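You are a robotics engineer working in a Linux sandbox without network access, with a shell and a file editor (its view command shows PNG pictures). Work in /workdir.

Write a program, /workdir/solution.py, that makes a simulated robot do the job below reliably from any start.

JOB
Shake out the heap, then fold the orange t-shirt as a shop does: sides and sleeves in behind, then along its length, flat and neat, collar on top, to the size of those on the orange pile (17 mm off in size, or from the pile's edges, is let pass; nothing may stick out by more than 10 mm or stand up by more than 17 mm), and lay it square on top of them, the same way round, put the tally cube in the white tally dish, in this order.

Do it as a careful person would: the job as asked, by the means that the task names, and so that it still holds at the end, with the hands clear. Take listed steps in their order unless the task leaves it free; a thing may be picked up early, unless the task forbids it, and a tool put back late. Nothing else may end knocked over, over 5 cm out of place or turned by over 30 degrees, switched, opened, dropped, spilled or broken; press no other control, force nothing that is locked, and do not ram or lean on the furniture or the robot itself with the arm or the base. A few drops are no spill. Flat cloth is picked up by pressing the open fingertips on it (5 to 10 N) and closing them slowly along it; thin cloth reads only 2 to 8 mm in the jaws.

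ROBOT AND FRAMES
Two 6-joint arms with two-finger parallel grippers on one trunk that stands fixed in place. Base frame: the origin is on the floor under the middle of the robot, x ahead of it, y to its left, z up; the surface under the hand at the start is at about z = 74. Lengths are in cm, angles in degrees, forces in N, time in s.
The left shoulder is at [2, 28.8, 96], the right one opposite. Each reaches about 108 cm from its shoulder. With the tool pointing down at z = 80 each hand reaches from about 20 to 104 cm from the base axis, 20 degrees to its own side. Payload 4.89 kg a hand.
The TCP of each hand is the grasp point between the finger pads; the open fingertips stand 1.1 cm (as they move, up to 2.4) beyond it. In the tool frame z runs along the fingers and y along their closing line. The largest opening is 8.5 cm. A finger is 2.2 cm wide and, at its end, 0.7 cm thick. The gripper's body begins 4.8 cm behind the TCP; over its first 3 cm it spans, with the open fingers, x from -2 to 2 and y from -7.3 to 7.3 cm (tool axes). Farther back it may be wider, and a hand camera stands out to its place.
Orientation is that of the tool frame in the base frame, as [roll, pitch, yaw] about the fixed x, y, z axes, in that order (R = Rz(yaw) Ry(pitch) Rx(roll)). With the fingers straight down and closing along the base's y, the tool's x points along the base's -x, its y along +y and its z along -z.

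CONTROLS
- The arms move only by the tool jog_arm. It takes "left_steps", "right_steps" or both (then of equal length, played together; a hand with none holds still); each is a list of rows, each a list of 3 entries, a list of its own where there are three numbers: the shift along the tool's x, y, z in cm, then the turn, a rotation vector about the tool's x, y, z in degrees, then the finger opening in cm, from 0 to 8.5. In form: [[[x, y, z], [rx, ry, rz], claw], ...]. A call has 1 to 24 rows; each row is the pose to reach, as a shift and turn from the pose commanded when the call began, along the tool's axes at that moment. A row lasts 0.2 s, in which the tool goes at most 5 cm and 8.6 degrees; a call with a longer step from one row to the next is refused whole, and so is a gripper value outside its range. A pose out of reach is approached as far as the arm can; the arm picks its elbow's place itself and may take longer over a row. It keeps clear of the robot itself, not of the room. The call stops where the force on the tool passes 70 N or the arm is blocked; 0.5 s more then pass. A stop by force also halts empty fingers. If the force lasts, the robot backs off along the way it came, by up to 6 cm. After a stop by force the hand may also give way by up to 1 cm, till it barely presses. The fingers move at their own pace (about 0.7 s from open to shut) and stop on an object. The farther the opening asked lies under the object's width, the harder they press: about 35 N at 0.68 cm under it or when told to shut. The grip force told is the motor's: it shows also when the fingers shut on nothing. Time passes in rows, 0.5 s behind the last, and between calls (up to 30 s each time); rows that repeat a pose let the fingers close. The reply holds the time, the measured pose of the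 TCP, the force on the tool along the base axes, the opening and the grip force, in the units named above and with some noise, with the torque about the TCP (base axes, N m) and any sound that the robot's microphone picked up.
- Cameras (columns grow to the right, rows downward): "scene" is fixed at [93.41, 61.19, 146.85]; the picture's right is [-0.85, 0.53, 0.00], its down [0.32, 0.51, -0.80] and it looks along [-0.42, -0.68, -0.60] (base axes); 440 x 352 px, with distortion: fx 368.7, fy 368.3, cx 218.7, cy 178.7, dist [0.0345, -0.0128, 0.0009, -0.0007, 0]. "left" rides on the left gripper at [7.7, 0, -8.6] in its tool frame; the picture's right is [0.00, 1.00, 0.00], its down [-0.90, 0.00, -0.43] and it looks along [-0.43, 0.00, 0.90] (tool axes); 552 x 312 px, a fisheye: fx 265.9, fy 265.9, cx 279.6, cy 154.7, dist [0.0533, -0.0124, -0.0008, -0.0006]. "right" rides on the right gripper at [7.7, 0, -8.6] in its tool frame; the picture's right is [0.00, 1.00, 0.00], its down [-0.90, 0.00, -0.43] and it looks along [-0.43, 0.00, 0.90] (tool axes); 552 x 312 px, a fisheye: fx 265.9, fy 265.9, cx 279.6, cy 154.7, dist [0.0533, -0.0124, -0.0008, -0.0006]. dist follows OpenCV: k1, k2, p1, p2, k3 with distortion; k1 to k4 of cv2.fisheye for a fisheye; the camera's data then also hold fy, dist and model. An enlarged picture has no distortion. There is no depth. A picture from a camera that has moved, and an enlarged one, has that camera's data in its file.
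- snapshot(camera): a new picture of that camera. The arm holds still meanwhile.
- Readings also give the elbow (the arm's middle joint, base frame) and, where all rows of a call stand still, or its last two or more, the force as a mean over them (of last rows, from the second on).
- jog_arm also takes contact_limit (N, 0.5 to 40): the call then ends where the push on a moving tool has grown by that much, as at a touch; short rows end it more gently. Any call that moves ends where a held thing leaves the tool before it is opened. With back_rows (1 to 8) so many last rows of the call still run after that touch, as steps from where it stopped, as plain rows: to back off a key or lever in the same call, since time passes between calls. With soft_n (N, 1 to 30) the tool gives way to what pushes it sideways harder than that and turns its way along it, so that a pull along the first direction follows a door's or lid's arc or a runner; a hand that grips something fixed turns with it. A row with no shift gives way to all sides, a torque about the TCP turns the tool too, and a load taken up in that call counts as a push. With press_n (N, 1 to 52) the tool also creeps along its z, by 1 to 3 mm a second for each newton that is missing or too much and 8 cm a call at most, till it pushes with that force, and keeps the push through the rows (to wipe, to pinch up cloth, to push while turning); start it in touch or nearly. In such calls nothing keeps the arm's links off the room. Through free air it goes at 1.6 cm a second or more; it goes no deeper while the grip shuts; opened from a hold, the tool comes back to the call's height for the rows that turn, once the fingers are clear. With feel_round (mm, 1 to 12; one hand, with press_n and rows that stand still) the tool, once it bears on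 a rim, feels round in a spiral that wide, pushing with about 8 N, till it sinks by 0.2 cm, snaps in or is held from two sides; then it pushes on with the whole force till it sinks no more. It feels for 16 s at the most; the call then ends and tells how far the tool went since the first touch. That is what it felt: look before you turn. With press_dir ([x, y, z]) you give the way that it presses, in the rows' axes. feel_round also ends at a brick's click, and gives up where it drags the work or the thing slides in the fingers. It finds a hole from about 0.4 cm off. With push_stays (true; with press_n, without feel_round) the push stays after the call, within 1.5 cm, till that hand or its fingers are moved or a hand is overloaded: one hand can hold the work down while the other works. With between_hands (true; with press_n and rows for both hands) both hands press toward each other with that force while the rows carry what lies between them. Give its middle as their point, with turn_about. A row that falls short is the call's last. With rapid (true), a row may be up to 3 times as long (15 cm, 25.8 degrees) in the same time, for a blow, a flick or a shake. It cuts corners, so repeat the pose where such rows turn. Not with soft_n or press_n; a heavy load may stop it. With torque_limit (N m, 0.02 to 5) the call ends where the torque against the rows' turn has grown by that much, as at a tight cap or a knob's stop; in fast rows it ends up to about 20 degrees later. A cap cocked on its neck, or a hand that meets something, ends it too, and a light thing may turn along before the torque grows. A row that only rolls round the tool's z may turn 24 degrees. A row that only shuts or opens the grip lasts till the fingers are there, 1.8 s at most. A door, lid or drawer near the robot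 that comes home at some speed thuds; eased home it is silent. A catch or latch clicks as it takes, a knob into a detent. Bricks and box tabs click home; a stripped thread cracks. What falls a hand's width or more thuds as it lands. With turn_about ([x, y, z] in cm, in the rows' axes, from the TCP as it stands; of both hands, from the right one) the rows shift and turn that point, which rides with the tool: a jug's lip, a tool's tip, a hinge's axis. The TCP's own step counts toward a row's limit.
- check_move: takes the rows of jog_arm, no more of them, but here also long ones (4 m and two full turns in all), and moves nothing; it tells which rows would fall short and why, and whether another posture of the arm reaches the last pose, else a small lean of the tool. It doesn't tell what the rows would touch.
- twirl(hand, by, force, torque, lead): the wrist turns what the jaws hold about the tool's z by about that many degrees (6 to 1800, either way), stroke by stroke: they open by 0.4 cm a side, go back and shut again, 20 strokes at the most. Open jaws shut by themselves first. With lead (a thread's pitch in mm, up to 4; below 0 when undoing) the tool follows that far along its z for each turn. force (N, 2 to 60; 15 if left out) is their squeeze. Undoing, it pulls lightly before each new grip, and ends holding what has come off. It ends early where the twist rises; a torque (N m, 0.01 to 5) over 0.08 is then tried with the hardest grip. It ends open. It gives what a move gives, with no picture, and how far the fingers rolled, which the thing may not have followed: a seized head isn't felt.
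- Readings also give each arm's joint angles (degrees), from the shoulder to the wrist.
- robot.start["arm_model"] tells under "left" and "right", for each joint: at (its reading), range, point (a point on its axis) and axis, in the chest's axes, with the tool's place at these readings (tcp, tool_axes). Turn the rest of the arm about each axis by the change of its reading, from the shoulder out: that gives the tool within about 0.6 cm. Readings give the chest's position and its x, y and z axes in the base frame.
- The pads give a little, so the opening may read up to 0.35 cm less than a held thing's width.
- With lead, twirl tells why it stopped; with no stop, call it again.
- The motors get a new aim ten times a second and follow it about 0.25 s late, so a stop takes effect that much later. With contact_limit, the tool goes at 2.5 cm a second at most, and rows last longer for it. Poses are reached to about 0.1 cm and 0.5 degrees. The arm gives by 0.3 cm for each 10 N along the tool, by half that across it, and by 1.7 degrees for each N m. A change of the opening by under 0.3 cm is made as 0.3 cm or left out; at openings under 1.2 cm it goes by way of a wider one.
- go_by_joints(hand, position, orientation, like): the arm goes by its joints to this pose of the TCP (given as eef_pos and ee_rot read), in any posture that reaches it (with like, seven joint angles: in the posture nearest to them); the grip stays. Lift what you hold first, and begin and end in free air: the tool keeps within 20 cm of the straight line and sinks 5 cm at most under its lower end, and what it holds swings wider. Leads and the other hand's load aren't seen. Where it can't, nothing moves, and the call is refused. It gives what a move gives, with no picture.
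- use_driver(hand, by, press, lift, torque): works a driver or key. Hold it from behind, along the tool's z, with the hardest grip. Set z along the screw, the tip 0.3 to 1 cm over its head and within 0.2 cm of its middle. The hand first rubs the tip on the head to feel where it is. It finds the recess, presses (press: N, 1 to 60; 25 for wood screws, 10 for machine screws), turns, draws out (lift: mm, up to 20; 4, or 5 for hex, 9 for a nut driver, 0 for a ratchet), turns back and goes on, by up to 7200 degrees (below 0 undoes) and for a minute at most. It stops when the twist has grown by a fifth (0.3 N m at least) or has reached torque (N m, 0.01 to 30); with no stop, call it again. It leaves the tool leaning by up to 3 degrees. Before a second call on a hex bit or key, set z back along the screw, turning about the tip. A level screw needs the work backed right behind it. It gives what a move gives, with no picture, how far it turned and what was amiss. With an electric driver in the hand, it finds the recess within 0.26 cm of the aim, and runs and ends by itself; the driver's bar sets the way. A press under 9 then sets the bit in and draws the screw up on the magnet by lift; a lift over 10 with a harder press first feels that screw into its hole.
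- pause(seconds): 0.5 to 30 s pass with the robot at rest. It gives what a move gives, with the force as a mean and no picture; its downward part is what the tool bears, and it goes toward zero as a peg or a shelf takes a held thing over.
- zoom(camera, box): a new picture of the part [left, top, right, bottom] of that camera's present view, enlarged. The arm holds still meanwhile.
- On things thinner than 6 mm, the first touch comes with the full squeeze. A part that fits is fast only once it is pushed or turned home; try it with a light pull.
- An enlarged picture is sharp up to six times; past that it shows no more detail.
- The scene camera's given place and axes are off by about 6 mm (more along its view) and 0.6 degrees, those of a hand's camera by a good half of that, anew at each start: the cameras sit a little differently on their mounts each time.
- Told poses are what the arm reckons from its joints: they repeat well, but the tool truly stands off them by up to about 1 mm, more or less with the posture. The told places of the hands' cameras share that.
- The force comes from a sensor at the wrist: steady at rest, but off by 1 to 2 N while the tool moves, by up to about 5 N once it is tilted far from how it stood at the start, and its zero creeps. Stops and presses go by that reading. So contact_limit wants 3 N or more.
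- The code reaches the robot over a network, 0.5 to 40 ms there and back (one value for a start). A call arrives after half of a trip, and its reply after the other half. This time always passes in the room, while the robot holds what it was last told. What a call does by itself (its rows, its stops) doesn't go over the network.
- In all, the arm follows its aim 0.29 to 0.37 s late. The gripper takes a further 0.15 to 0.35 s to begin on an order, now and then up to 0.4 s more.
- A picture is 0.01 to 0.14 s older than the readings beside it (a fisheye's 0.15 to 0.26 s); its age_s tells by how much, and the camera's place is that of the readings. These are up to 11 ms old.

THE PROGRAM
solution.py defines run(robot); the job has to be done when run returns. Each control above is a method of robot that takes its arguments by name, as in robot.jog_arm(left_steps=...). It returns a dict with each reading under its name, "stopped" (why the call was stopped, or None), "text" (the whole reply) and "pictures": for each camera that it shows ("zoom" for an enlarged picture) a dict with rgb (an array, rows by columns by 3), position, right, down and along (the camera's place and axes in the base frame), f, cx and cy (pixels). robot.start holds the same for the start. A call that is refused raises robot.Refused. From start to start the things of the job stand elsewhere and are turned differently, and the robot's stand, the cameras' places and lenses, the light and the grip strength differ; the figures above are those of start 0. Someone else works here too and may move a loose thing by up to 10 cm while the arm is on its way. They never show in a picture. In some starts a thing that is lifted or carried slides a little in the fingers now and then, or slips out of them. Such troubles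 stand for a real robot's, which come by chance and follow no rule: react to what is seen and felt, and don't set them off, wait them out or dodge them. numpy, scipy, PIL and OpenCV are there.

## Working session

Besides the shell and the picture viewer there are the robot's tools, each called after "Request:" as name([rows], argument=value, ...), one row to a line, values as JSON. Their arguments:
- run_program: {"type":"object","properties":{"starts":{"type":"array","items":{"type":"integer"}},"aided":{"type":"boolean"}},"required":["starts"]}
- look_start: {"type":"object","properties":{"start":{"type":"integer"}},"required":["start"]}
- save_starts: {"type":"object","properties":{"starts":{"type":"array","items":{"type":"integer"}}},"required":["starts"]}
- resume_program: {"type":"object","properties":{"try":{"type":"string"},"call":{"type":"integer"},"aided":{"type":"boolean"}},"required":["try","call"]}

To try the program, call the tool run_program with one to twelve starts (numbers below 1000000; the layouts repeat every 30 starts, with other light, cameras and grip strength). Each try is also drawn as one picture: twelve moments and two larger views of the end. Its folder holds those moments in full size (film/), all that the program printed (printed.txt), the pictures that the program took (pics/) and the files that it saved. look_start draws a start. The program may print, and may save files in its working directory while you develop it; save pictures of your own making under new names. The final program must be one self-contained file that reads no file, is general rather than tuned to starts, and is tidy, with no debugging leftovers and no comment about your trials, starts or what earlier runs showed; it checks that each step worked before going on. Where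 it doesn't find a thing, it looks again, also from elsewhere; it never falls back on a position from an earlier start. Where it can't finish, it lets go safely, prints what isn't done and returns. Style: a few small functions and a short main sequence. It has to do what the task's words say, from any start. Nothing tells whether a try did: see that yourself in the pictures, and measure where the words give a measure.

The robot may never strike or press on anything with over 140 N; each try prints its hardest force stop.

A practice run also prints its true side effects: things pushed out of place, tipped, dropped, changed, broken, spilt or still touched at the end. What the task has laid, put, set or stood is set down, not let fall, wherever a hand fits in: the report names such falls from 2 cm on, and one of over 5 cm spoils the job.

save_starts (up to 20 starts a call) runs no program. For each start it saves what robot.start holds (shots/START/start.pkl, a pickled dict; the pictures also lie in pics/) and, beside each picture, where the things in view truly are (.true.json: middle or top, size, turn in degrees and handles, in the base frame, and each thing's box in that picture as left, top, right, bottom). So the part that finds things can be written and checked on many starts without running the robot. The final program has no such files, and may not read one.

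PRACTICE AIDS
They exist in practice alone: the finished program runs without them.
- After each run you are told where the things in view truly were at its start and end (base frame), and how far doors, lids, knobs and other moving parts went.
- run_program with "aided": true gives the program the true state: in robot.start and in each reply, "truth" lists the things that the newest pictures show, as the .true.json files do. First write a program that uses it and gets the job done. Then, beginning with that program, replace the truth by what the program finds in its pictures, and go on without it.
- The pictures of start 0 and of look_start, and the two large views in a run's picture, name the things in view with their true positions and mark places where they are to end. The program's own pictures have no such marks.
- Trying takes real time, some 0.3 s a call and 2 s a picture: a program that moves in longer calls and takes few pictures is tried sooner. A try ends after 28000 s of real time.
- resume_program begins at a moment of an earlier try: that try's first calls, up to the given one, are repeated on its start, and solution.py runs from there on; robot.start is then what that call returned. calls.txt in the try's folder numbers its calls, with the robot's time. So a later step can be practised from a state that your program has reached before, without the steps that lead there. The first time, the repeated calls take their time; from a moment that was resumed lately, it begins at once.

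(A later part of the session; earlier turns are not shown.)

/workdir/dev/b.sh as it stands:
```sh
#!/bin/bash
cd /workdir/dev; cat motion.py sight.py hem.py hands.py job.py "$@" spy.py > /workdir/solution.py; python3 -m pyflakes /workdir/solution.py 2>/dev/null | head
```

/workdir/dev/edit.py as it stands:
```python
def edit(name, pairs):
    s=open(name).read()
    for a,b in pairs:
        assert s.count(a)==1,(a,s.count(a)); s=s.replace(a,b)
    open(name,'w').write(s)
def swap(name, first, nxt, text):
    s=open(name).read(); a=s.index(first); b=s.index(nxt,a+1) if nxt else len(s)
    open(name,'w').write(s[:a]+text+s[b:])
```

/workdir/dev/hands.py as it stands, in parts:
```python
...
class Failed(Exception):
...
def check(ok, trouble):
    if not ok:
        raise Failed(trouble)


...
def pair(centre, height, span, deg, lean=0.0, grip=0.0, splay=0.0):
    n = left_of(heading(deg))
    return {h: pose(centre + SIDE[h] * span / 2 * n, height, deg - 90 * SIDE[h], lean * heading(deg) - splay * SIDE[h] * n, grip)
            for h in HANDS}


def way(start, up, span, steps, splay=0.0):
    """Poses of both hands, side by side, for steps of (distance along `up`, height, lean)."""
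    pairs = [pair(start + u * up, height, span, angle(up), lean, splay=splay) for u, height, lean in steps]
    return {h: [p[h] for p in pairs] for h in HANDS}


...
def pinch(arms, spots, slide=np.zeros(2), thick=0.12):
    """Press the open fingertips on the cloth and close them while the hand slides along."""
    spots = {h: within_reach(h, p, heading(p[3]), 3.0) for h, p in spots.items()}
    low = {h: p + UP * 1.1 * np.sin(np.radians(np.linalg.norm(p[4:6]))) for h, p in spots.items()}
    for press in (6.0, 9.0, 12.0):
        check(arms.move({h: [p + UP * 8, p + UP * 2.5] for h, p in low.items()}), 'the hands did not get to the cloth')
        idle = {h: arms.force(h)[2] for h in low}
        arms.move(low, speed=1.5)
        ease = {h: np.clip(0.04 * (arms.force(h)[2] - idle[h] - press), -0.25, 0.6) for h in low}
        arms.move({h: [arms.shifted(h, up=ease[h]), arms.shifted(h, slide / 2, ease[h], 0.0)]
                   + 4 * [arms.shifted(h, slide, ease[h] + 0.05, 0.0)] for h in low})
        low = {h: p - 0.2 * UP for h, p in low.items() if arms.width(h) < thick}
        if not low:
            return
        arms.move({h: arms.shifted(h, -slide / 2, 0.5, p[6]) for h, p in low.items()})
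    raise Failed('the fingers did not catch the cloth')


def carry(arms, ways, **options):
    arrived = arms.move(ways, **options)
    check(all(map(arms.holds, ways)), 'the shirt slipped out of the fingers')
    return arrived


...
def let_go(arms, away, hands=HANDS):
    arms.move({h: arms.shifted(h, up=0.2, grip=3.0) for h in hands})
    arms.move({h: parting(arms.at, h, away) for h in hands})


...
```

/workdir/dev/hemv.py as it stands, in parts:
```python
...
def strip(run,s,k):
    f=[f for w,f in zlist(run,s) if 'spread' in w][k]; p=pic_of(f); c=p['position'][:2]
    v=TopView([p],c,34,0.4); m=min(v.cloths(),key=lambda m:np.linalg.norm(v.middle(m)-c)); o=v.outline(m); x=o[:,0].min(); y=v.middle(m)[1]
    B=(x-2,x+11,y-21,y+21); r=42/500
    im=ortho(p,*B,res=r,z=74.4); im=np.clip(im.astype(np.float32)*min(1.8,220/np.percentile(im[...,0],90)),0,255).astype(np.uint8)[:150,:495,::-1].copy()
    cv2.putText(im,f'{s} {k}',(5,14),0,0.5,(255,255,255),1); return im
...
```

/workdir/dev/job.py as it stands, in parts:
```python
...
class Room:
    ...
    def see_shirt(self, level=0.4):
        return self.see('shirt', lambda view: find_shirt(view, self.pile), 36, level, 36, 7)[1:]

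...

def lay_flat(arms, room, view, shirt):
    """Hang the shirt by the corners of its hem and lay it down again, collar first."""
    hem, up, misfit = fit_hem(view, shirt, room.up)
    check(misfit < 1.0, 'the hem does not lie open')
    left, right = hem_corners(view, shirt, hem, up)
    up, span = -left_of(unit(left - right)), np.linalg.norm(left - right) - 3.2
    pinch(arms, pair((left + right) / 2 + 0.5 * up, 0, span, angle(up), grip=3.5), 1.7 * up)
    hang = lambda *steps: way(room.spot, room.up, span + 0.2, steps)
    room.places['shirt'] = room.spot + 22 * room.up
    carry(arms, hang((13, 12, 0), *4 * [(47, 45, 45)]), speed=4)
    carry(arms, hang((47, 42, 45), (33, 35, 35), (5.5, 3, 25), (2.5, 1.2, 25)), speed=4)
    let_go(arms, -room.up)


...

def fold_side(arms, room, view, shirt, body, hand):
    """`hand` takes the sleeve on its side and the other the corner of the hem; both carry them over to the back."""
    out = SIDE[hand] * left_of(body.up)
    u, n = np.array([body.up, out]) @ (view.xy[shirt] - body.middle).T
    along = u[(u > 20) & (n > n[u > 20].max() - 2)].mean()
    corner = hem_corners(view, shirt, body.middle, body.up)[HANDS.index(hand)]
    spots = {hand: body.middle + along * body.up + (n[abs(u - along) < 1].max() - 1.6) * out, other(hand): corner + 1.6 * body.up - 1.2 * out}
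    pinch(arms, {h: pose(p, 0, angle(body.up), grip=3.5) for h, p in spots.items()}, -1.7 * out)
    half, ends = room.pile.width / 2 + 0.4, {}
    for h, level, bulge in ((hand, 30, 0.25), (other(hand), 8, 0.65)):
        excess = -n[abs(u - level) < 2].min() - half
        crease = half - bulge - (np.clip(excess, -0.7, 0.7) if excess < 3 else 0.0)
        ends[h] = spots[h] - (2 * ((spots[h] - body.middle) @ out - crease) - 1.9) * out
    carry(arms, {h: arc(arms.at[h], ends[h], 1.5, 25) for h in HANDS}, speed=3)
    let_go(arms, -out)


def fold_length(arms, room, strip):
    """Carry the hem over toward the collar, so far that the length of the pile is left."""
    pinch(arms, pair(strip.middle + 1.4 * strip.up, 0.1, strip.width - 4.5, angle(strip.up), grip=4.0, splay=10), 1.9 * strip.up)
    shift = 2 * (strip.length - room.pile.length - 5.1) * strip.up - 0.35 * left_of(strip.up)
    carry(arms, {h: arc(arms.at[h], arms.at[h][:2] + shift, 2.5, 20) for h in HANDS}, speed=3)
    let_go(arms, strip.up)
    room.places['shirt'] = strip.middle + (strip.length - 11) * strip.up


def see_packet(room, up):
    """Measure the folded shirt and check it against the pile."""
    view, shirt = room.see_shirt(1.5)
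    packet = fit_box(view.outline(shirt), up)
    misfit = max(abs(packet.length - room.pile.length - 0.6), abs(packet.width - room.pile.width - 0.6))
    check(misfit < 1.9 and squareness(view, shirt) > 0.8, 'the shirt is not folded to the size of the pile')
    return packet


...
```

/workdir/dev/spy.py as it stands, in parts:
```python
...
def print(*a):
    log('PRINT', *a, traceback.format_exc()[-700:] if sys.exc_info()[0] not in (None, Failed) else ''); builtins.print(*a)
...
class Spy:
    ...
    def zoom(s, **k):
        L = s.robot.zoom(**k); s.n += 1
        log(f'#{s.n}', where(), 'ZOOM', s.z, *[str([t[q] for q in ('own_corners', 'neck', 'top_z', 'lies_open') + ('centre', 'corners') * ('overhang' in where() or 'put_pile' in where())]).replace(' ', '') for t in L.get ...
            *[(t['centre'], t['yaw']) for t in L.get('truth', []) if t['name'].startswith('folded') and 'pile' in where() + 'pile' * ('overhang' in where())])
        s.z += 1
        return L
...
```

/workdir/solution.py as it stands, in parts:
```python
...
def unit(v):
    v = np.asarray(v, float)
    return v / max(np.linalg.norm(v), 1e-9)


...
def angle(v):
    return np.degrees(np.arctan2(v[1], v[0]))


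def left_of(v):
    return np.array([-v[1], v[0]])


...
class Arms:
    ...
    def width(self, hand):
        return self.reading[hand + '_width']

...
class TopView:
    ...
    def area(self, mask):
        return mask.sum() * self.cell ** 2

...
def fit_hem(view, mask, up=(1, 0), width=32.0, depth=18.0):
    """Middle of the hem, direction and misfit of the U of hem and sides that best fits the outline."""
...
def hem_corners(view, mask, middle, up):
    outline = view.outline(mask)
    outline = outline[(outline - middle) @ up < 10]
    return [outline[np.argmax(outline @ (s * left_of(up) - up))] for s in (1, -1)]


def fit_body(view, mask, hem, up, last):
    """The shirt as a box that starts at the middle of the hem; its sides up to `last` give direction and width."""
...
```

```bash
cd /workdir/dev; cat > /tmp/e.py <<'E'
from edit import *
swap('job.py', 'def lay_flat', 'def fold_side', '''def lay_flat(arms, room, view, shirt, width):
    """Hang the shirt by the corners of its hem, stretch the hem to `width` and lay the shirt down again, collar first."""
    hem, up, misfit = fit_hem(view, shirt, room.up)
    check(misfit < 1.0, 'the hem does not lie open')
    left, right = hem_corners(view, shirt, hem, up)
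    up, span = -left_of(unit(left - right)), np.linalg.norm(left - right) - 3.2
    pinch(arms, pair((left + right) / 2 + 0.5 * up, 0, span, angle(up), grip=3.5), 1.7 * up)
    hang = lambda *steps: way(room.spot, room.up, np.clip(width - 3.0, span + 0.2, span + 3.2), steps)
    room.places['shirt'] = room.spot + 22 * room.up
    carry(arms, hang((13, 12, 0), *4 * [(47, 45, 45)]), speed=4)
    carry(arms, hang((47, 42, 45), (33, 35, 35), (5.5, 3, 25), (2.5, 1.2, 25)), speed=4)
    let_go(arms, -room.up)


def spread(arms, room):
    """See to it that the shirt lies on its front at its full length and width.
    A hem narrower than the body is turned under, and has to be stretched twice."""
    narrower = []
    for _ in range(5):
        view, shirt = room.see_shirt()
        hem, up, _ = fit_hem(view, shirt, room.up)
        body = fit_body(view, shirt, hem, up, 22)
        narrower.append(body.width - np.linalg.norm(np.subtract(*hem_corners(view, shirt, hem, up))))
        if body.length > 40.5 and 31.2 < body.width < 34.5 and max(narrower[-2:]) < 1.8 and view.area(shirt & view.print) < 3:
            return view, shirt, body
        lay_flat(arms, room, view, shirt, min(body.width, 32.0))
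    raise Failed('the shirt does not lie flat')


''')
edit('job.py', [("grip=4.0, splay=10), 1.9 * strip.up)", "grip=4.0, splay=10), 1.9 * strip.up, 0.21)"),
                ("check(misfit < 1.9 and", "check(misfit < 2.2 and")])
edit('hands.py', [('''    """Press the open fingertips on the cloth and close them while the hand slides along."""''',
 '''    """Press the open fingertips on the cloth and close them while the hand slides along; again and harder, if they catch less than `thick`."""'''),
 ("    for press in (6.0, 9.0, 12.0):", "    for press, least in ((6.0, thick), (9.0, thick), (12.0, max(0.7 * thick, 0.12))):"),
 ("if arms.width(h) < thick}", "if arms.width(h) < least}")])
E
PYTHONPATH=. python3 /tmp/e.py; ./b.sh; python3 -c "import ast;ast.parse(open('/workdir/solution.py').read())"; diff job.py job_v5.py; diff hands.py hands_v5.py
```

```text
194,195c194,195
< def lay_flat(arms, room, view, shirt, width):
<     """Hang the shirt by the corners of its hem, stretch the hem to `width` and lay the shirt down again, collar first."""
---
> def lay_flat(arms, room, view, shirt):
>     """Hang the shirt by the corners of its hem and lay it down again, collar first."""
201c201
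<     hang = lambda *steps: way(room.spot, room.up, np.clip(width - 3.0, span + 0.2, span + 3.2), steps)
---
>     hang = lambda *steps: way(room.spot, room.up, span + 0.2, steps)
209,212c209,210
<     """See to it that the shirt lies on its front at its full length and width.
<     A hem narrower than the body is turned under, and has to be stretched twice."""
<     narrower = []
<     for _ in range(5):
---
>     """See to it that the shirt lies on its front at its full length and width."""
>     for _ in range(4):
214,217c212,213
<         hem, up, _ = fit_hem(view, shirt, room.up)
<         body = fit_body(view, shirt, hem, up, 22)
<         narrower.append(body.width - np.linalg.norm(np.subtract(*hem_corners(view, shirt, hem, up))))
<         if body.length > 40.5 and 31.2 < body.width < 34.5 and max(narrower[-2:]) < 1.8 and view.area(shirt & view.print) < 3:
---
>         body = fit_body(view, shirt, *fit_hem(view, shirt, room.up)[:2], 22)
>         if body.length > 40.5 and 31.2 < body.width < 34.5 and view.area(shirt & view.print) < 3:
219c215
<         lay_flat(arms, room, view, shirt, min(body.width, 32.0))
---
>         lay_flat(arms, room, view, shirt)
242c238
<     pinch(arms, pair(strip.middle + 1.4 * strip.up, 0.1, strip.width - 4.5, angle(strip.up), grip=4.0, splay=10), 1.9 * strip.up, 0.21)
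---
>     pinch(arms, pair(strip.middle + 1.4 * strip.up, 0.1, strip.width - 4.5, angle(strip.up), grip=4.0, splay=10), 1.9 * strip.up)
254c250
<     check(misfit < 2.2 and squareness(view, shirt) > 0.8, 'the shirt is not folded to the size of the pile')
---
>     check(misfit < 1.9 and squareness(view, shirt) > 0.8, 'the shirt is not folded to the size of the pile')
104c104
<     """Press the open fingertips on the cloth and close them while the hand slides along; again and harder, if they catch less than `thick`."""
---
>     """Press the open fingertips on the cloth and close them while the hand slides along."""
107c107
<     for press, least in ((6.0, thick), (9.0, thick), (12.0, max(0.7 * thick, 0.12))):
---
>     for press in (6.0, 9.0, 12.0):
114c114
<         low = {h: p - 0.2 * UP for h, p in low.items() if arms.width(h) < least}
---
>         low = {h: p - 0.2 * UP for h, p in low.items() if arms.width(h) < thick}
163c163
<     spots = [within_reach(hand, pose(moved(box, u, n).middle, PILE, angle(box.up), grip=8.5)) for u in (2, -2, -6, -9.3) for n in (-2.3, 2.3)]
---
>     spots = [within_reach(hand, pose(moved(box, u, n).middle, PILE, angle(box.up), grip=8.5)) for u in (2, -2.5, -7) for n in (-2.3, 2.3)]
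```

Request:
run_program(starts=[1298,1328,1358,1388,1333,1327,1331,1332,1334,1336,1337,1341], aided=true)

```text
start 1298: the program ran to its end; ended at 346 s after 159 calls; force stops 0; side effects: none; picture: runs/038_start1298/film.png
truly, at the start (base frame, cm): orange t-shirt middle [67.3, 43.8, 77.2], its own corners (two of the hem, then the upper outer ends) [[75.1, 45.5, 74.1], [68.1, 43.6, 74.1], [61.0, 52.9, 74.1], [73.9, 37.1, 74.1]], the middle of its top edge [58.7, 44.8, 74.5], 21% lying open; tally cube middle [53.9, 70.8, 75.2], turned 94.0 degrees; white tally dish top [80.0, -14.7, 74.3], turned -29.0 degrees; folded orange t-shirt middle [56.6, 1.0, 77.1], turned -97.0 degrees; folded orange t-shirt middle [57.6, 0.6, 75.0], turned -99.0 degrees; white tally dish middle [80.0, -14.7, 75.7], turned -29.0 degrees
truly, at the end (base frame, cm): orange t-shirt middle [55.3, 1.2, 79.5], its own corners (two of the hem, then the upper outer ends) [[64.1, 5.2, 78.6], [63.4, -3.5, 78.5], [60.5, -4.9, 79.8], [57.2, 5.0, 79.1]], the middle of its top edge [67.4, 1.3, 78.3], 28% lying open; tally cube middle [79.8, -14.7, 75.9], turned 90.0 degrees; white tally dish top [80.0, -14.7, 74.3], turned -29.0 degrees; white tally dish middle [80.0, -14.7, 75.7], turned -29.0 degrees; folded orange t-shirt middle [56.4, 1.3, 77.1], turned -92.0 degrees; folded orange t-shirt middle [57.4, 1.0, 75.0], turned -95.0 degrees

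start 1328: the program ran to its end; ended at 347 s after 161 calls; force stops 0; side effects: none; picture: runs/038_start1328/film.png
truly, at the start (base frame, cm): orange t-shirt middle [67.3, 43.8, 77.2], its own corners (two of the hem, then the upper outer ends) [[75.1, 45.5, 74.1], [68.1, 43.6, 74.1], [61.0, 52.9, 74.1], [73.9, 37.1, 74.1]], the middle of its top edge [58.7, 44.8, 74.5], 21% lying open; tally cube middle [53.9, 70.8, 75.2], turned 94.0 degrees; white tally dish top [80.0, -14.7, 74.3], turned -29.0 degrees; folded orange t-shirt middle [56.6, 1.0, 77.1], turned -97.0 degrees; folded orange t-shirt middle [57.6, 0.6, 75.0], turned -99.0 degrees
truly, at the end (base frame, cm): orange t-shirt middle [54.8, 1.4, 79.4], its own corners (two of the hem, then the upper outer ends) [[64.5, 6.6, 78.7], [63.3, -3.3, 78.6], [58.4, -6.9, 79.6], [55.0, 3.8, 78.6]], the middle of its top edge [66.7, 1.3, 78.3], 28% lying open; tally cube middle [79.9, -14.7, 75.9], turned 90.0 degrees; white tally dish top [80.0, -14.7, 74.3], turned -29.0 degrees; white tally dish middle [80.0, -14.7, 75.7], turned -29.0 degrees; folded orange t-shirt middle [56.2, 1.7, 77.1], turned -94.0 degrees; folded orange t-shirt middle [57.2, 1.5, 75.0], turned -95.0 degrees

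start 1358: the program ran to its end; ended at 359 s after 160 calls; force stops 0; side effects: none; picture: runs/038_start1358/film.png
truly, at the start (base frame, cm): orange t-shirt middle [67.3, 43.8, 77.2], its own corners (two of the hem, then the upper outer ends) [[75.1, 45.5, 74.1], [68.1, 43.6, 74.1], [61.0, 52.9, 74.1], [73.9, 37.1, 74.1]], the middle of its top edge [58.7, 44.8, 74.5], 21% lying open; tally cube middle [53.9, 70.8, 75.2], turned 94.0 degrees; white tally dish top [80.0, -14.7, 74.3], turned -29.0 degrees; folded orange t-shirt middle [56.6, 1.0, 77.1], turned -97.0 degrees; folded orange t-shirt middle [57.6, 0.6, 75.0], turned -99.0 degrees; white tally dish middle [80.0, -14.7, 75.7], turned -29.0 degrees
truly, at the end (base frame, cm): orange t-shirt middle [54.1, 2.0, 79.5], its own corners (two of the hem, then the upper outer ends) [[64.0, 5.1, 78.3], [61.2, -3.8, 78.8], [54.6, -1.9, 79.2], [54.8, 4.2, 78.9]], the middle of its top edge [65.8, 2.3, 78.3], 27% lying open; tally cube middle [79.8, -14.7, 75.9], turned 90.0 degrees; white tally dish top [80.0, -14.7, 74.3], turned -29.0 degrees; white tally dish middle [80.0, -14.7, 75.7], turned -29.0 degrees; folded orange t-shirt middle [56.3, 1.6, 77.1], turned -92.0 degrees; folded orange t-shirt middle [57.2, 1.2, 75.0], turned -95.0 degrees

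start 1388: the program ran to its end; ended at 373 s after 170 calls; force stops 0; side effects: none; picture: runs/038_start1388/film.png
truly, at the start (base frame, cm): orange t-shirt middle [67.3, 43.8, 77.2], its own corners (two of the hem, then the upper outer ends) [[75.1, 45.5, 74.1], [68.1, 43.6, 74.1], [61.0, 52.9, 74.1], [73.9, 37.1, 74.1]], the middle of its top edge [58.7, 44.8, 74.5], 21% lying open; tally cube middle [53.9, 70.8, 75.2], turned 94.0 degrees; white tally dish top [80.0, -14.7, 74.3], turned -29.0 degrees; folded orange t-shirt middle [56.6, 1.0, 77.1], turned -97.0 degrees; folded orange t-shirt middle [57.6, 0.6, 75.0], turned -99.0 degrees; white tally dish middle [80.0, -14.7, 75.7], turned -29.0 degrees
truly, at the end (base frame, cm): orange t-shirt middle [54.8, 1.7, 79.5], its own corners (two of the hem, then the upper outer ends) [[63.6, 7.6, 79.1], [61.3, -2.2, 79.5], [58.5, -4.0, 80.2], [56.0, 4.3, 79.3]], the middle of its top edge [67.1, 0.9, 78.3], 29% lying open; tally cube middle [79.8, -14.8, 75.9], turned 105.0 degrees; white tally dish top [80.0, -14.7, 74.3], turned -29.0 degrees; white tally dish middle [80.0, -14.7, 75.7], turned -29.0 degrees; folded orange t-shirt middle [56.2, 1.5, 77.1], turned -92.0 degrees; folded orange t-shirt middle [57.1, 1.1, 75.0], turned -95.0 degrees

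start 1333: the program ran to its end; ended at 405 s after 182 calls; force stops 0; side effects: none; picture: runs/038_start1333/film.png
truly, at the start (base frame, cm): orange t-shirt middle [70.1, 59.1, 77.2], its own corners (two of the hem, then the upper outer ends) [[77.9, 57.6, 74.1], [70.7, 58.5, 74.1], [67.7, 69.8, 74.1], [73.6, 50.3, 74.1]], the middle of its top edge [62.5, 63.2, 74.5], 21% lying open; tally cube middle [64.1, 88.2, 75.2], turned 99.0 degrees; white tally dish top [84.1, -9.0, 74.3], turned 17.0 degrees; folded orange t-shirt middle [71.6, 12.3, 77.1], turned -90.0 degrees; folded orange t-shirt middle [72.6, 12.6, 75.0], turned -93.0 degrees
truly, at the end (base frame, cm): orange t-shirt middle [71.0, 12.0, 79.5], its own corners (two of the hem, then the upper outer ends) [[79.0, 16.0, 78.3], [79.2, 6.0, 78.6], [75.4, 8.3, 79.7], [72.7, 13.4, 79.6]], the middle of its top edge [82.9, 11.0, 78.3], 29% lying open; tally cube middle [84.0, -9.1, 75.9], turned 99.0 degrees; white tally dish top [84.1, -9.0, 74.3], turned 17.0 degrees; white tally dish middle [84.1, -9.0, 75.7], turned 17.0 degrees; folded orange t-shirt middle [71.8, 12.3, 77.1], turned -90.0 degrees; folded orange t-shirt middle [72.5, 12.3, 75.0], turned -92.0 degrees

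start 1327: the program ran to its end; ended at 302 s after 137 calls; force stops 0; side effects: none; picture: runs/038_start1327/film.png
truly, at the start (base frame, cm): orange t-shirt middle [54.4, 17.3, 77.2], its own corners (two of the hem, then the upper outer ends) [[61.9, 14.8, 74.1], [54.9, 16.7, 74.1], [53.5, 28.4, 74.1], [56.6, 8.2, 74.1]], the middle of its top edge [47.5, 22.6, 74.5], 21% lying open; tally cube middle [40.0, 50.3, 75.2], turned 101.0 degrees; white tally dish top [66.4, -46.1, 74.3], turned 8.0 degrees; folded orange t-shirt middle [46.6, -26.0, 77.1], turned -98.0 degrees; folded orange t-shirt middle [47.6, -26.3, 75.0], turned -100.0 degrees; white tally dish middle [66.4, -46.1, 75.7], turned 8.0 degrees
truly, at the end (base frame, cm): orange t-shirt middle [45.2, -26.0, 79.5], its own corners (two of the hem, then the upper outer ends) [[54.3, -24.2, 78.5], [51.0, -30.2, 78.4], [47.1, -34.2, 79.7], [48.2, -22.1, 79.1]], the middle of its top edge [57.1, -28.3, 78.3], 29% lying open; tally cube middle [66.3, -46.1, 75.9], turned 101.0 degrees; white tally dish top [66.4, -46.1, 74.3], turned 8.0 degrees; white tally dish middle [66.4, -46.1, 75.7], turned 8.0 degrees; folded orange t-shirt middle [46.6, -26.0, 77.1], turned -98.0 degrees; folded orange t-shirt middle [47.6, -26.3, 75.0], turned -100.0 degrees

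start 1331: the program ran to its end; ended at 305 s after 138 calls; force stops 0; side effects: none; picture: runs/038_start1331/film.png
truly, at the start (base frame, cm): orange t-shirt middle [65.7, -1.8, 77.2], its own corners (two of the hem, then the upper outer ends) [[73.6, -1.3, 74.1], [66.4, -2.2, 74.1], [60.7, 8.0, 74.1], [71.2, -9.5, 74.1]], the middle of its top edge [57.3, 0.4, 74.5], 20% lying open; tally cube middle [59.8, 30.4, 75.2], turned 96.0 degrees; white tally dish top [78.1, -62.3, 74.3], turned 13.0 degrees; folded orange t-shirt middle [56.2, -41.7, 77.1], turned -74.0 degrees; folded orange t-shirt middle [57.1, -40.5, 75.0], turned -76.0 degrees
truly, at the end (base frame, cm): orange t-shirt middle [54.9, -42.8, 79.5], its own corners (two of the hem, then the upper outer ends) [[62.1, -37.3, 78.6], [62.8, -45.8, 78.7], [58.6, -48.9, 80.0], [56.3, -38.6, 79.4]], the middle of its top edge [66.7, -40.5, 78.3], 28% lying open; tally cube middle [78.3, -62.2, 75.9], turned 90.0 degrees; white tally dish top [78.1, -62.3, 74.3], turned 13.0 degrees; white tally dish middle [78.1, -62.3, 75.7], turned 13.0 degrees; folded orange t-shirt middle [56.2, -41.7, 77.1], turned -74.0 degrees; folded orange t-shirt middle [57.1, -40.5, 75.0], turned -76.0 degrees

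start 1332: the program ran to its end; ended at 345 s after 152 calls; force stops 0; side effects: none; picture: runs/038_start1332/film.png
truly, at the start (base frame, cm): orange t-shirt middle [61.1, 6.7, 77.2], its own corners (two of the hem, then the upper outer ends) [[68.9, 5.2, 74.1], [61.6, 6.2, 74.1], [58.7, 17.5, 74.1], [64.6, -2.1, 74.1]], the middle of its top edge [53.5, 10.9, 74.5], 21% lying open; tally cube middle [60.4, 38.4, 75.2], turned 113.0 degrees; white tally dish top [88.5, -58.3, 74.3], turned 16.0 degrees; folded orange t-shirt middle [62.8, -41.6, 77.1], turned -98.0 degrees; folded orange t-shirt middle [63.8, -42.0, 75.0], turned -101.0 degrees; white tally dish middle [88.5, -58.3, 75.7], turned 16.0 degrees
truly, at the end (base frame, cm): orange t-shirt middle [60.2, -41.6, 79.5], its own corners (two of the hem, then the upper outer ends) [[70.4, -39.1, 78.6], [66.1, -44.9, 79.0], [63.1, -50.6, 79.4], [61.1, -42.5, 80.1]], the middle of its top edge [72.2, -42.3, 78.3], 29% lying open; tally cube middle [88.4, -58.5, 75.9], turned 112.0 degrees; white tally dish top [88.5, -58.3, 74.3], turned 16.0 degrees; white tally dish middle [88.5, -58.3, 75.7], turned 16.0 degrees; folded orange t-shirt middle [62.1, -41.5, 77.1], turned -100.0 degrees; folded orange t-shirt middle [63.0, -42.3, 75.0], turned -101.0 degrees

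start 1334: the program ran to its end; ended at 338 s after 150 calls; force stops 0; side effects: none; picture: runs/038_start1334/film.png
truly, at the start (base frame, cm): orange t-shirt middle [69.5, 13.1, 77.2], its own corners (two of the hem, then the upper outer ends) [[77.4, 13.5, 74.1], [70.2, 12.7, 74.1], [64.6, 23.0, 74.1], [74.9, 5.3, 74.1]], the middle of its top edge [61.1, 15.4, 74.5], 21% lying open; tally cube middle [63.7, 39.5, 75.2], turned 99.0 degrees; white tally dish top [83.9, -59.3, 74.3], turned 3.0 degrees; folded orange t-shirt middle [60.2, -38.9, 77.1], turned -95.0 degrees; folded orange t-shirt middle [61.2, -39.1, 75.0], turned -98.0 degrees
truly, at the end (base frame, cm): orange t-shirt middle [58.6, -38.9, 79.5], its own corners (two of the hem, then the upper outer ends) [[68.7, -35.8, 78.9], [65.1, -43.2, 78.3], [59.3, -45.6, 79.6], [60.6, -36.3, 79.2]], the middle of its top edge [70.3, -40.5, 78.3], 28% lying open; tally cube middle [83.6, -59.6, 75.9], turned 98.0 degrees; white tally dish top [83.9, -59.3, 74.3], turned 3.0 degrees; white tally dish middle [83.9, -59.3, 75.7], turned 3.0 degrees; folded orange t-shirt middle [60.2, -38.9, 77.1], turned -95.0 degrees

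start 1336: the program ran to its end; ended at 315 s after 148 calls; force stops 0; side effects: none; picture: runs/038_start1336/film.png
truly, at the start (base frame, cm): orange t-shirt middle [66.3, 13.0, 77.2], its own corners (two of the hem, then the upper outer ends) [[74.1, 14.1, 74.1], [67.0, 12.7, 74.1], [60.6, 22.5, 74.1], [72.3, 5.8, 74.1]], the middle of its top edge [57.8, 14.7, 74.5], 20% lying open; tally cube middle [70.3, 40.0, 75.2], turned 108.0 degrees; white tally dish top [90.1, -51.1, 74.3], turned -10.0 degrees; folded orange t-shirt middle [72.1, -30.6, 77.1], turned -84.0 degrees; folded orange t-shirt middle [73.2, -29.7, 75.0], turned -86.0 degrees
truly, at the end (base frame, cm): orange t-shirt middle [70.8, -30.9, 79.4], its own corners (two of the hem, then the upper outer ends) [[80.2, -25.8, 78.7], [78.9, -33.9, 79.2], [75.7, -37.1, 80.1], [69.5, -29.3, 78.7]], the middle of its top edge [82.5, -29.7, 78.3], 28% lying open; tally cube middle [90.1, -51.3, 75.9], turned 108.0 degrees; white tally dish top [90.1, -51.1, 74.3], turned -10.0 degrees; white tally dish middle [90.1, -51.1, 75.7], turned -10.0 degrees; folded orange t-shirt middle [72.1, -30.6, 77.1], turned -84.0 degrees; folded orange t-shirt middle [73.2, -29.7, 75.0], turned -86.0 degrees

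start 1337: the program ran to its end; ended at 53 s after 30 calls; force stops 0; side effects: none; picture: runs/038_start1337/film.png
truly, at the start (base frame, cm): orange t-shirt middle [54.7, 37.4, 77.2], its own corners (two of the hem, then the upper outer ends) [[61.7, 41.1, 74.1], [55.5, 37.4, 74.1], [46.1, 44.4, 74.1], [62.9, 32.7, 74.1]], the middle of its top edge [46.2, 36.0, 74.5], 20% lying open; tally cube middle [44.6, 62.0, 75.2], turned 68.0 degrees; white tally dish top [72.2, -32.9, 74.3], turned -17.0 degrees; folded orange t-shirt middle [58.0, -11.1, 77.1], turned -110.0 degrees; folded orange t-shirt middle [58.9, -10.8, 75.0], turned -113.0 degrees; white tally dish middle [72.2, -32.9, 75.7], turned -17.0 degrees
truly, at the end (base frame, cm): orange t-shirt middle [54.7, 37.4, 77.2], its own corners (two of the hem, then the upper outer ends) [[61.7, 41.1, 74.1], [55.5, 37.4, 74.1], [46.1, 44.4, 74.1], [62.9, 32.7, 74.1]], the middle of its top edge [46.2, 36.0, 74.5], 20% lying open; tally cube middle [44.6, 62.0, 75.2], turned 68.0 degrees; white tally dish top [72.2, -32.9, 74.3], turned -17.0 degrees
Not done: folding the shirt and laying it on the pile (could not find the pile)
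Not done: putting the cube in the dish

start 1341: the program ran to its end; ended at 315 s after 148 calls; force stops 0; side effects: none; picture: runs/038_start1341/film.png
truly, at the start (base frame, cm): orange t-shirt middle [68.2, 13.5, 77.2], its own corners (two of the hem, then the upper outer ends) [[76.1, 13.3, 74.1], [68.9, 13.1, 74.1], [64.2, 23.8, 74.1], [73.0, 5.4, 74.1]], the middle of its top edge [60.1, 16.5, 74.5], 21% lying open; tally cube middle [68.8, 41.1, 75.2], turned 74.0 degrees; white tally dish top [91.3, -49.5, 74.3], turned 16.0 degrees; folded orange t-shirt middle [67.7, -34.8, 77.1], turned -84.0 degrees; folded orange t-shirt middle [68.9, -33.9, 75.0], turned -86.0 degrees
truly, at the end (base frame, cm): orange t-shirt middle [65.9, -35.4, 79.5], its own corners (two of the hem, then the upper outer ends) [[73.9, -29.9, 78.9], [73.6, -38.4, 78.4], [69.0, -40.5, 80.1], [65.1, -29.9, 79.0]], the middle of its top edge [78.1, -33.8, 78.3], 28% lying open; tally cube middle [91.4, -49.8, 75.9], turned 76.0 degrees; white tally dish top [91.3, -49.5, 74.3], turned 16.0 degrees; white tally dish middle [91.3, -49.5, 75.7], turned 16.0 degrees; folded orange t-shirt middle [67.7, -34.8, 77.1], turned -84.0 degrees; folded orange t-shirt middle [68.9, -33.9, 75.0], turned -86.0 degrees
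```

```bash
cd /workdir/runs/038_start1337; cut -c1-200 log.txt; python3 - <<'E'
from PIL import Image
import glob
ims=[Image.open(f) for f in sorted(glob.glob('pics/*zoom.png'))]
print(len(ims))
m=Image.new('RGB',(400*4,400*((len(ims)+3)//4)))
for i,im in enumerate(ims): m.paste(im.resize((400,400)),(400*(i%4),400*(i//4)))
m.save('/workdir/m.png')
E
```

```text
[   4] #1 get_ready/survey t 3.2 l [67.7, 44.0, 45.0, -0.0, 0.0, 0.0] F[0.1, 0.0, 0.3] w8.51 r [67.7, -44.0, 45.0, 0.0, -0.2, -0.0] F[0.4, -0.2, -0.1] w8.51 
[   6] #2 get_ready/survey ZOOM 0 [[[61.7,41.1,74.1],[55.5,37.4,74.1],[46.1,44.4,74.1],[62.9,32.7,74.1]],[46.2,36.0,74.5],85.1,0.2]
[   7] #3 get_ready/survey ZOOM 1 [[[61.7,41.1,74.1],[55.5,37.4,74.1],[46.1,44.4,74.1],[62.9,32.7,74.1]],[46.2,36.0,74.5],85.1,0.2]
[   8]   = fit_box [57.78, -11.24] [0.89, -0.45] 22.44 18.51
[   8]   = find_cube [45.04, 62.35] 63.44
[   8]   = find_dish [71.8, -33.1] 5.5
[  14] #4 get_ready/calibrate/calibrate t 8.7 l [44.0, 64.4, 33.0, -62.6, 0.0, 0.0] F[0.1, 0.0, 0.1] w8.51 r [47.8, -10.0, 24.9, 44.9, 0.1, -0.0] F[0.1, -0.1, -0.1] w3.95 
[  16] #5 get_ready/calibrate/calibrate ZOOM 2 [[[61.7,41.1,74.1],[55.5,37.4,74.1],[46.1,44.4,74.1],[62.9,32.7,74.1]],[46.2,36.0,74.5],85.1,0.2]
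[  22] #6 get_ready/calibrate/calibrate t 14.2 l [37.4, 76.8, 33.0, 101.3, 0.1, 0.0] F[0.1, -0.1, 0.2] w8.51 r [38.0, -10.1, 25.0, 44.9, 0.1, -0.0] F[0.0, 0.2, 0.2] w3.95 
[  24] #7 get_ready/calibrate/calibrate t 15.6 l [36.8, 78.0, 33.0, 117.7, 0.1, -0.0] F[-0.1, 0.0, 0.3] w8.51 r [38.0, -10.0, 25.0, 44.9, 0.1, -0.0] F[0.1, -0.1, -0.1] w3.95 
[  26] #8 get_ready/calibrate/calibrate ZOOM 3 [[[61.7,41.1,74.1],[55.5,37.4,74.1],[46.1,44.4,74.1],[62.9,32.7,74.1]],[46.2,36.0,74.5],85.1,0.2]
[  29] #9 get_ready/calibrate/calibrate t 18.1 l [46.2, 60.3, 33.0, 117.7, 0.1, -0.0] F[0.1, 0.1, 0.6] w8.51 r [38.0, -10.0, 25.1, 45.4, -0.4, -0.1] F[0.2, -0.1, -0.2] w3.95 
[  30] #10 get_ready/calibrate/calibrate ZOOM 4 [[[61.7,41.1,74.1],[55.5,37.4,74.1],[46.1,44.4,74.1],[62.9,32.7,74.1]],[46.2,36.0,74.5],85.1,0.2]
[  30]   = camera_error left [0.53, 0.21, 0.55]
[  37] #11 get_ready/calibrate/calibrate t 24.2 l [37.8, 31.4, 25.0, -44.9, -0.2, 0.2] F[0.0, 0.1, 0.3] w4.0 r [41.0, -9.2, 26.9, 22.2, 0.1, 0.0] F[-0.6, 0.0, 0.0] w8.51 
[  41] #12 get_ready/calibrate/calibrate t 27.3 l [38.0, 31.3, 25.0, -45.4, -0.1, -0.3] F[0.5, -0.1, 0.3] w4.0 r [51.0, -6.8, 33.0, -54.3, -0.0, -0.1] F[0.0, 0.4, -0.2] w8.51 
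[  43] #13 get_ready/calibrate/calibrate ZOOM 5 [[[61.7,41.1,74.1],[55.5,37.4,74.1],[46.1,44.4,74.1],[62.9,32.7,74.1]],[46.2,36.0,74.5],85.1,0.2]
[  49] #14 get_ready/calibrate/calibrate t 32.9 l [37.9, 43.7, 25.0, -45.0, -0.2, 0.2] F[0.1, 0.0, 0.4] w4.0 r [42.9, 4.7, 33.0, 109.2, 0.2, 0.1] F[0.1, 0.1, -0.5] w8.51 
[  51] #15 get_ready/calibrate/calibrate t 34.3 l [38.1, 43.8, 25.0, -45.0, 0.4, -0.2] F[-0.1, -0.2, 0.4] w4.0 r [42.1, 5.8, 33.0, 125.8, 0.0, 0.1] F[-0.1, 0.2, 0.1] w8.51 
[  53] #16 get_ready/calibrate/calibrate ZOOM 6 [[[61.7,41.1,74.1],[55.5,37.4,74.1],[46.1,44.4,74.1],[62.9,32.7,74.1]],[46.2,36.0,74.5],85.1,0.2]
[  56] #17 get_ready/calibrate/calibrate t 36.8 l [38.0, 43.8, 25.0, -45.0, -0.2, 0.1] F[0.0, 0.1, 0.4] w4.0 r [53.7, -10.4, 33.0, 125.8, -0.0, 0.2] F[-0.2, 0.1, -0.2] w8.51 
[  58] #18 get_ready/calibrate/calibrate ZOOM 7 [[[61.7,41.1,74.1],[55.5,37.4,74.1],[46.1,44.4,74.1],[62.9,32.7,74.1]],[46.2,36.0,74.5],85.1,0.2]
[  58]   = camera_error right [0.0, 0.0, 0.0]
[  64] #19 get_ready/see_pile t 42.1 l [37.9, 27.6, 25.0, -45.0, 0.4, 0.2] F[0.2, 0.3, 0.1] w4.0 r [65.5, -11.2, 32.0, -0.3, 0.1, -0.2] F[-0.2, 0.1, -0.2] w8.51 
[  66] #20 get_ready/see_pile ZOOM 8 [[[61.7,41.1,74.1],[55.5,37.4,74.1],[46.1,44.4,74.1],[62.9,32.7,74.1]],[46.2,36.0,74.5],85.1,0.2] ([58.0, -11.1, 77.1] -110.0) ([58.9, -10.8, 75.0] -113.0)
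[  70] #21 get_ready/see_pile/survey t 45.2 l [67.7, 44.1, 44.9, 0.2, 0.0, -0.2] F[0.3, 0.0, 0.3] w8.51 r [67.8, -44.0, 45.0, 0.3, 0.2, 0.2] F[0.0, 0.5, -0.5] w8.51 
[  71] #22 get_ready/see_pile/survey ZOOM 9 [[[61.7,41.1,74.1],[55.5,37.4,74.1],[46.1,44.4,74.1],[62.9,32.7,74.1]],[46.2,36.0,74.5],85.1,0.2]
[  73] #23 get_ready/see_pile/survey ZOOM 10 [[[61.7,41.1,74.1],[55.5,37.4,74.1],[46.1,44.4,74.1],[62.9,32.7,74.1]],[46.2,36.0,74.5],85.1,0.2]
[  76] #24 get_ready/see_pile/survey t 48.1 l [57.7, 22.0, 45.0, -0.2, -0.3, 0.0] F[-0.3, -0.1, 0.5] w8.51 r [57.8, -22.0, 44.9, -0.2, -0.2, -0.3] F[0.2, -0.5, -0.5] w8.51 
[  79] #25 get_ready/see_pile/survey ZOOM 11 [[[61.7,41.1,74.1],[55.5,37.4,74.1],[46.1,44.4,74.1],[62.9,32.7,74.1]],[46.2,36.0,74.5],85.1,0.2]
[  80] #26 get_ready/see_pile/survey ZOOM 12 [[[61.7,41.1,74.1],[55.5,37.4,74.1],[46.1,44.4,74.1],[62.9,32.7,74.1]],[46.2,36.0,74.5],85.1,0.2]
[  85] #27 get_ready/see_pile/survey t 51.6 l [73.6, 60.1, 45.1, 0.2, -0.0, 0.3] F[0.0, 0.0, 0.9] w8.51 r [73.8, -60.0, 44.9, 0.3, 0.2, 0.3] F[0.0, 0.1, 0.1] w8.51 
[  86] #28 get_ready/see_pile/survey ZOOM 13 [[[61.7,41.1,74.1],[55.5,37.4,74.1],[46.1,44.4,74.1],[62.9,32.7,74.1]],[46.2,36.0,74.5],85.1,0.2]
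[  88] #29 get_ready/see_pile/survey ZOOM 14 [[[61.7,41.1,74.1],[55.5,37.4,74.1],[46.1,44.4,74.1],[62.9,32.7,74.1]],[46.2,36.0,74.5],85.1,0.2]
[  88] PRINT Not done: folding the shirt and laying it on the pile (could not find the pile) 
[  88] PRINT Not done: putting the cube in the dish 
[  89] #30  t 52.8 l [73.6, 60.1, 45.1, 0.2, -0.0, 0.3] F[0.1, 0.0, 0.8] w8.51 r [73.8, -60.0, 44.9, 0.3, 0.2, 0.2] F[0.1, 0.1, 0.1] w8.51 
15
```

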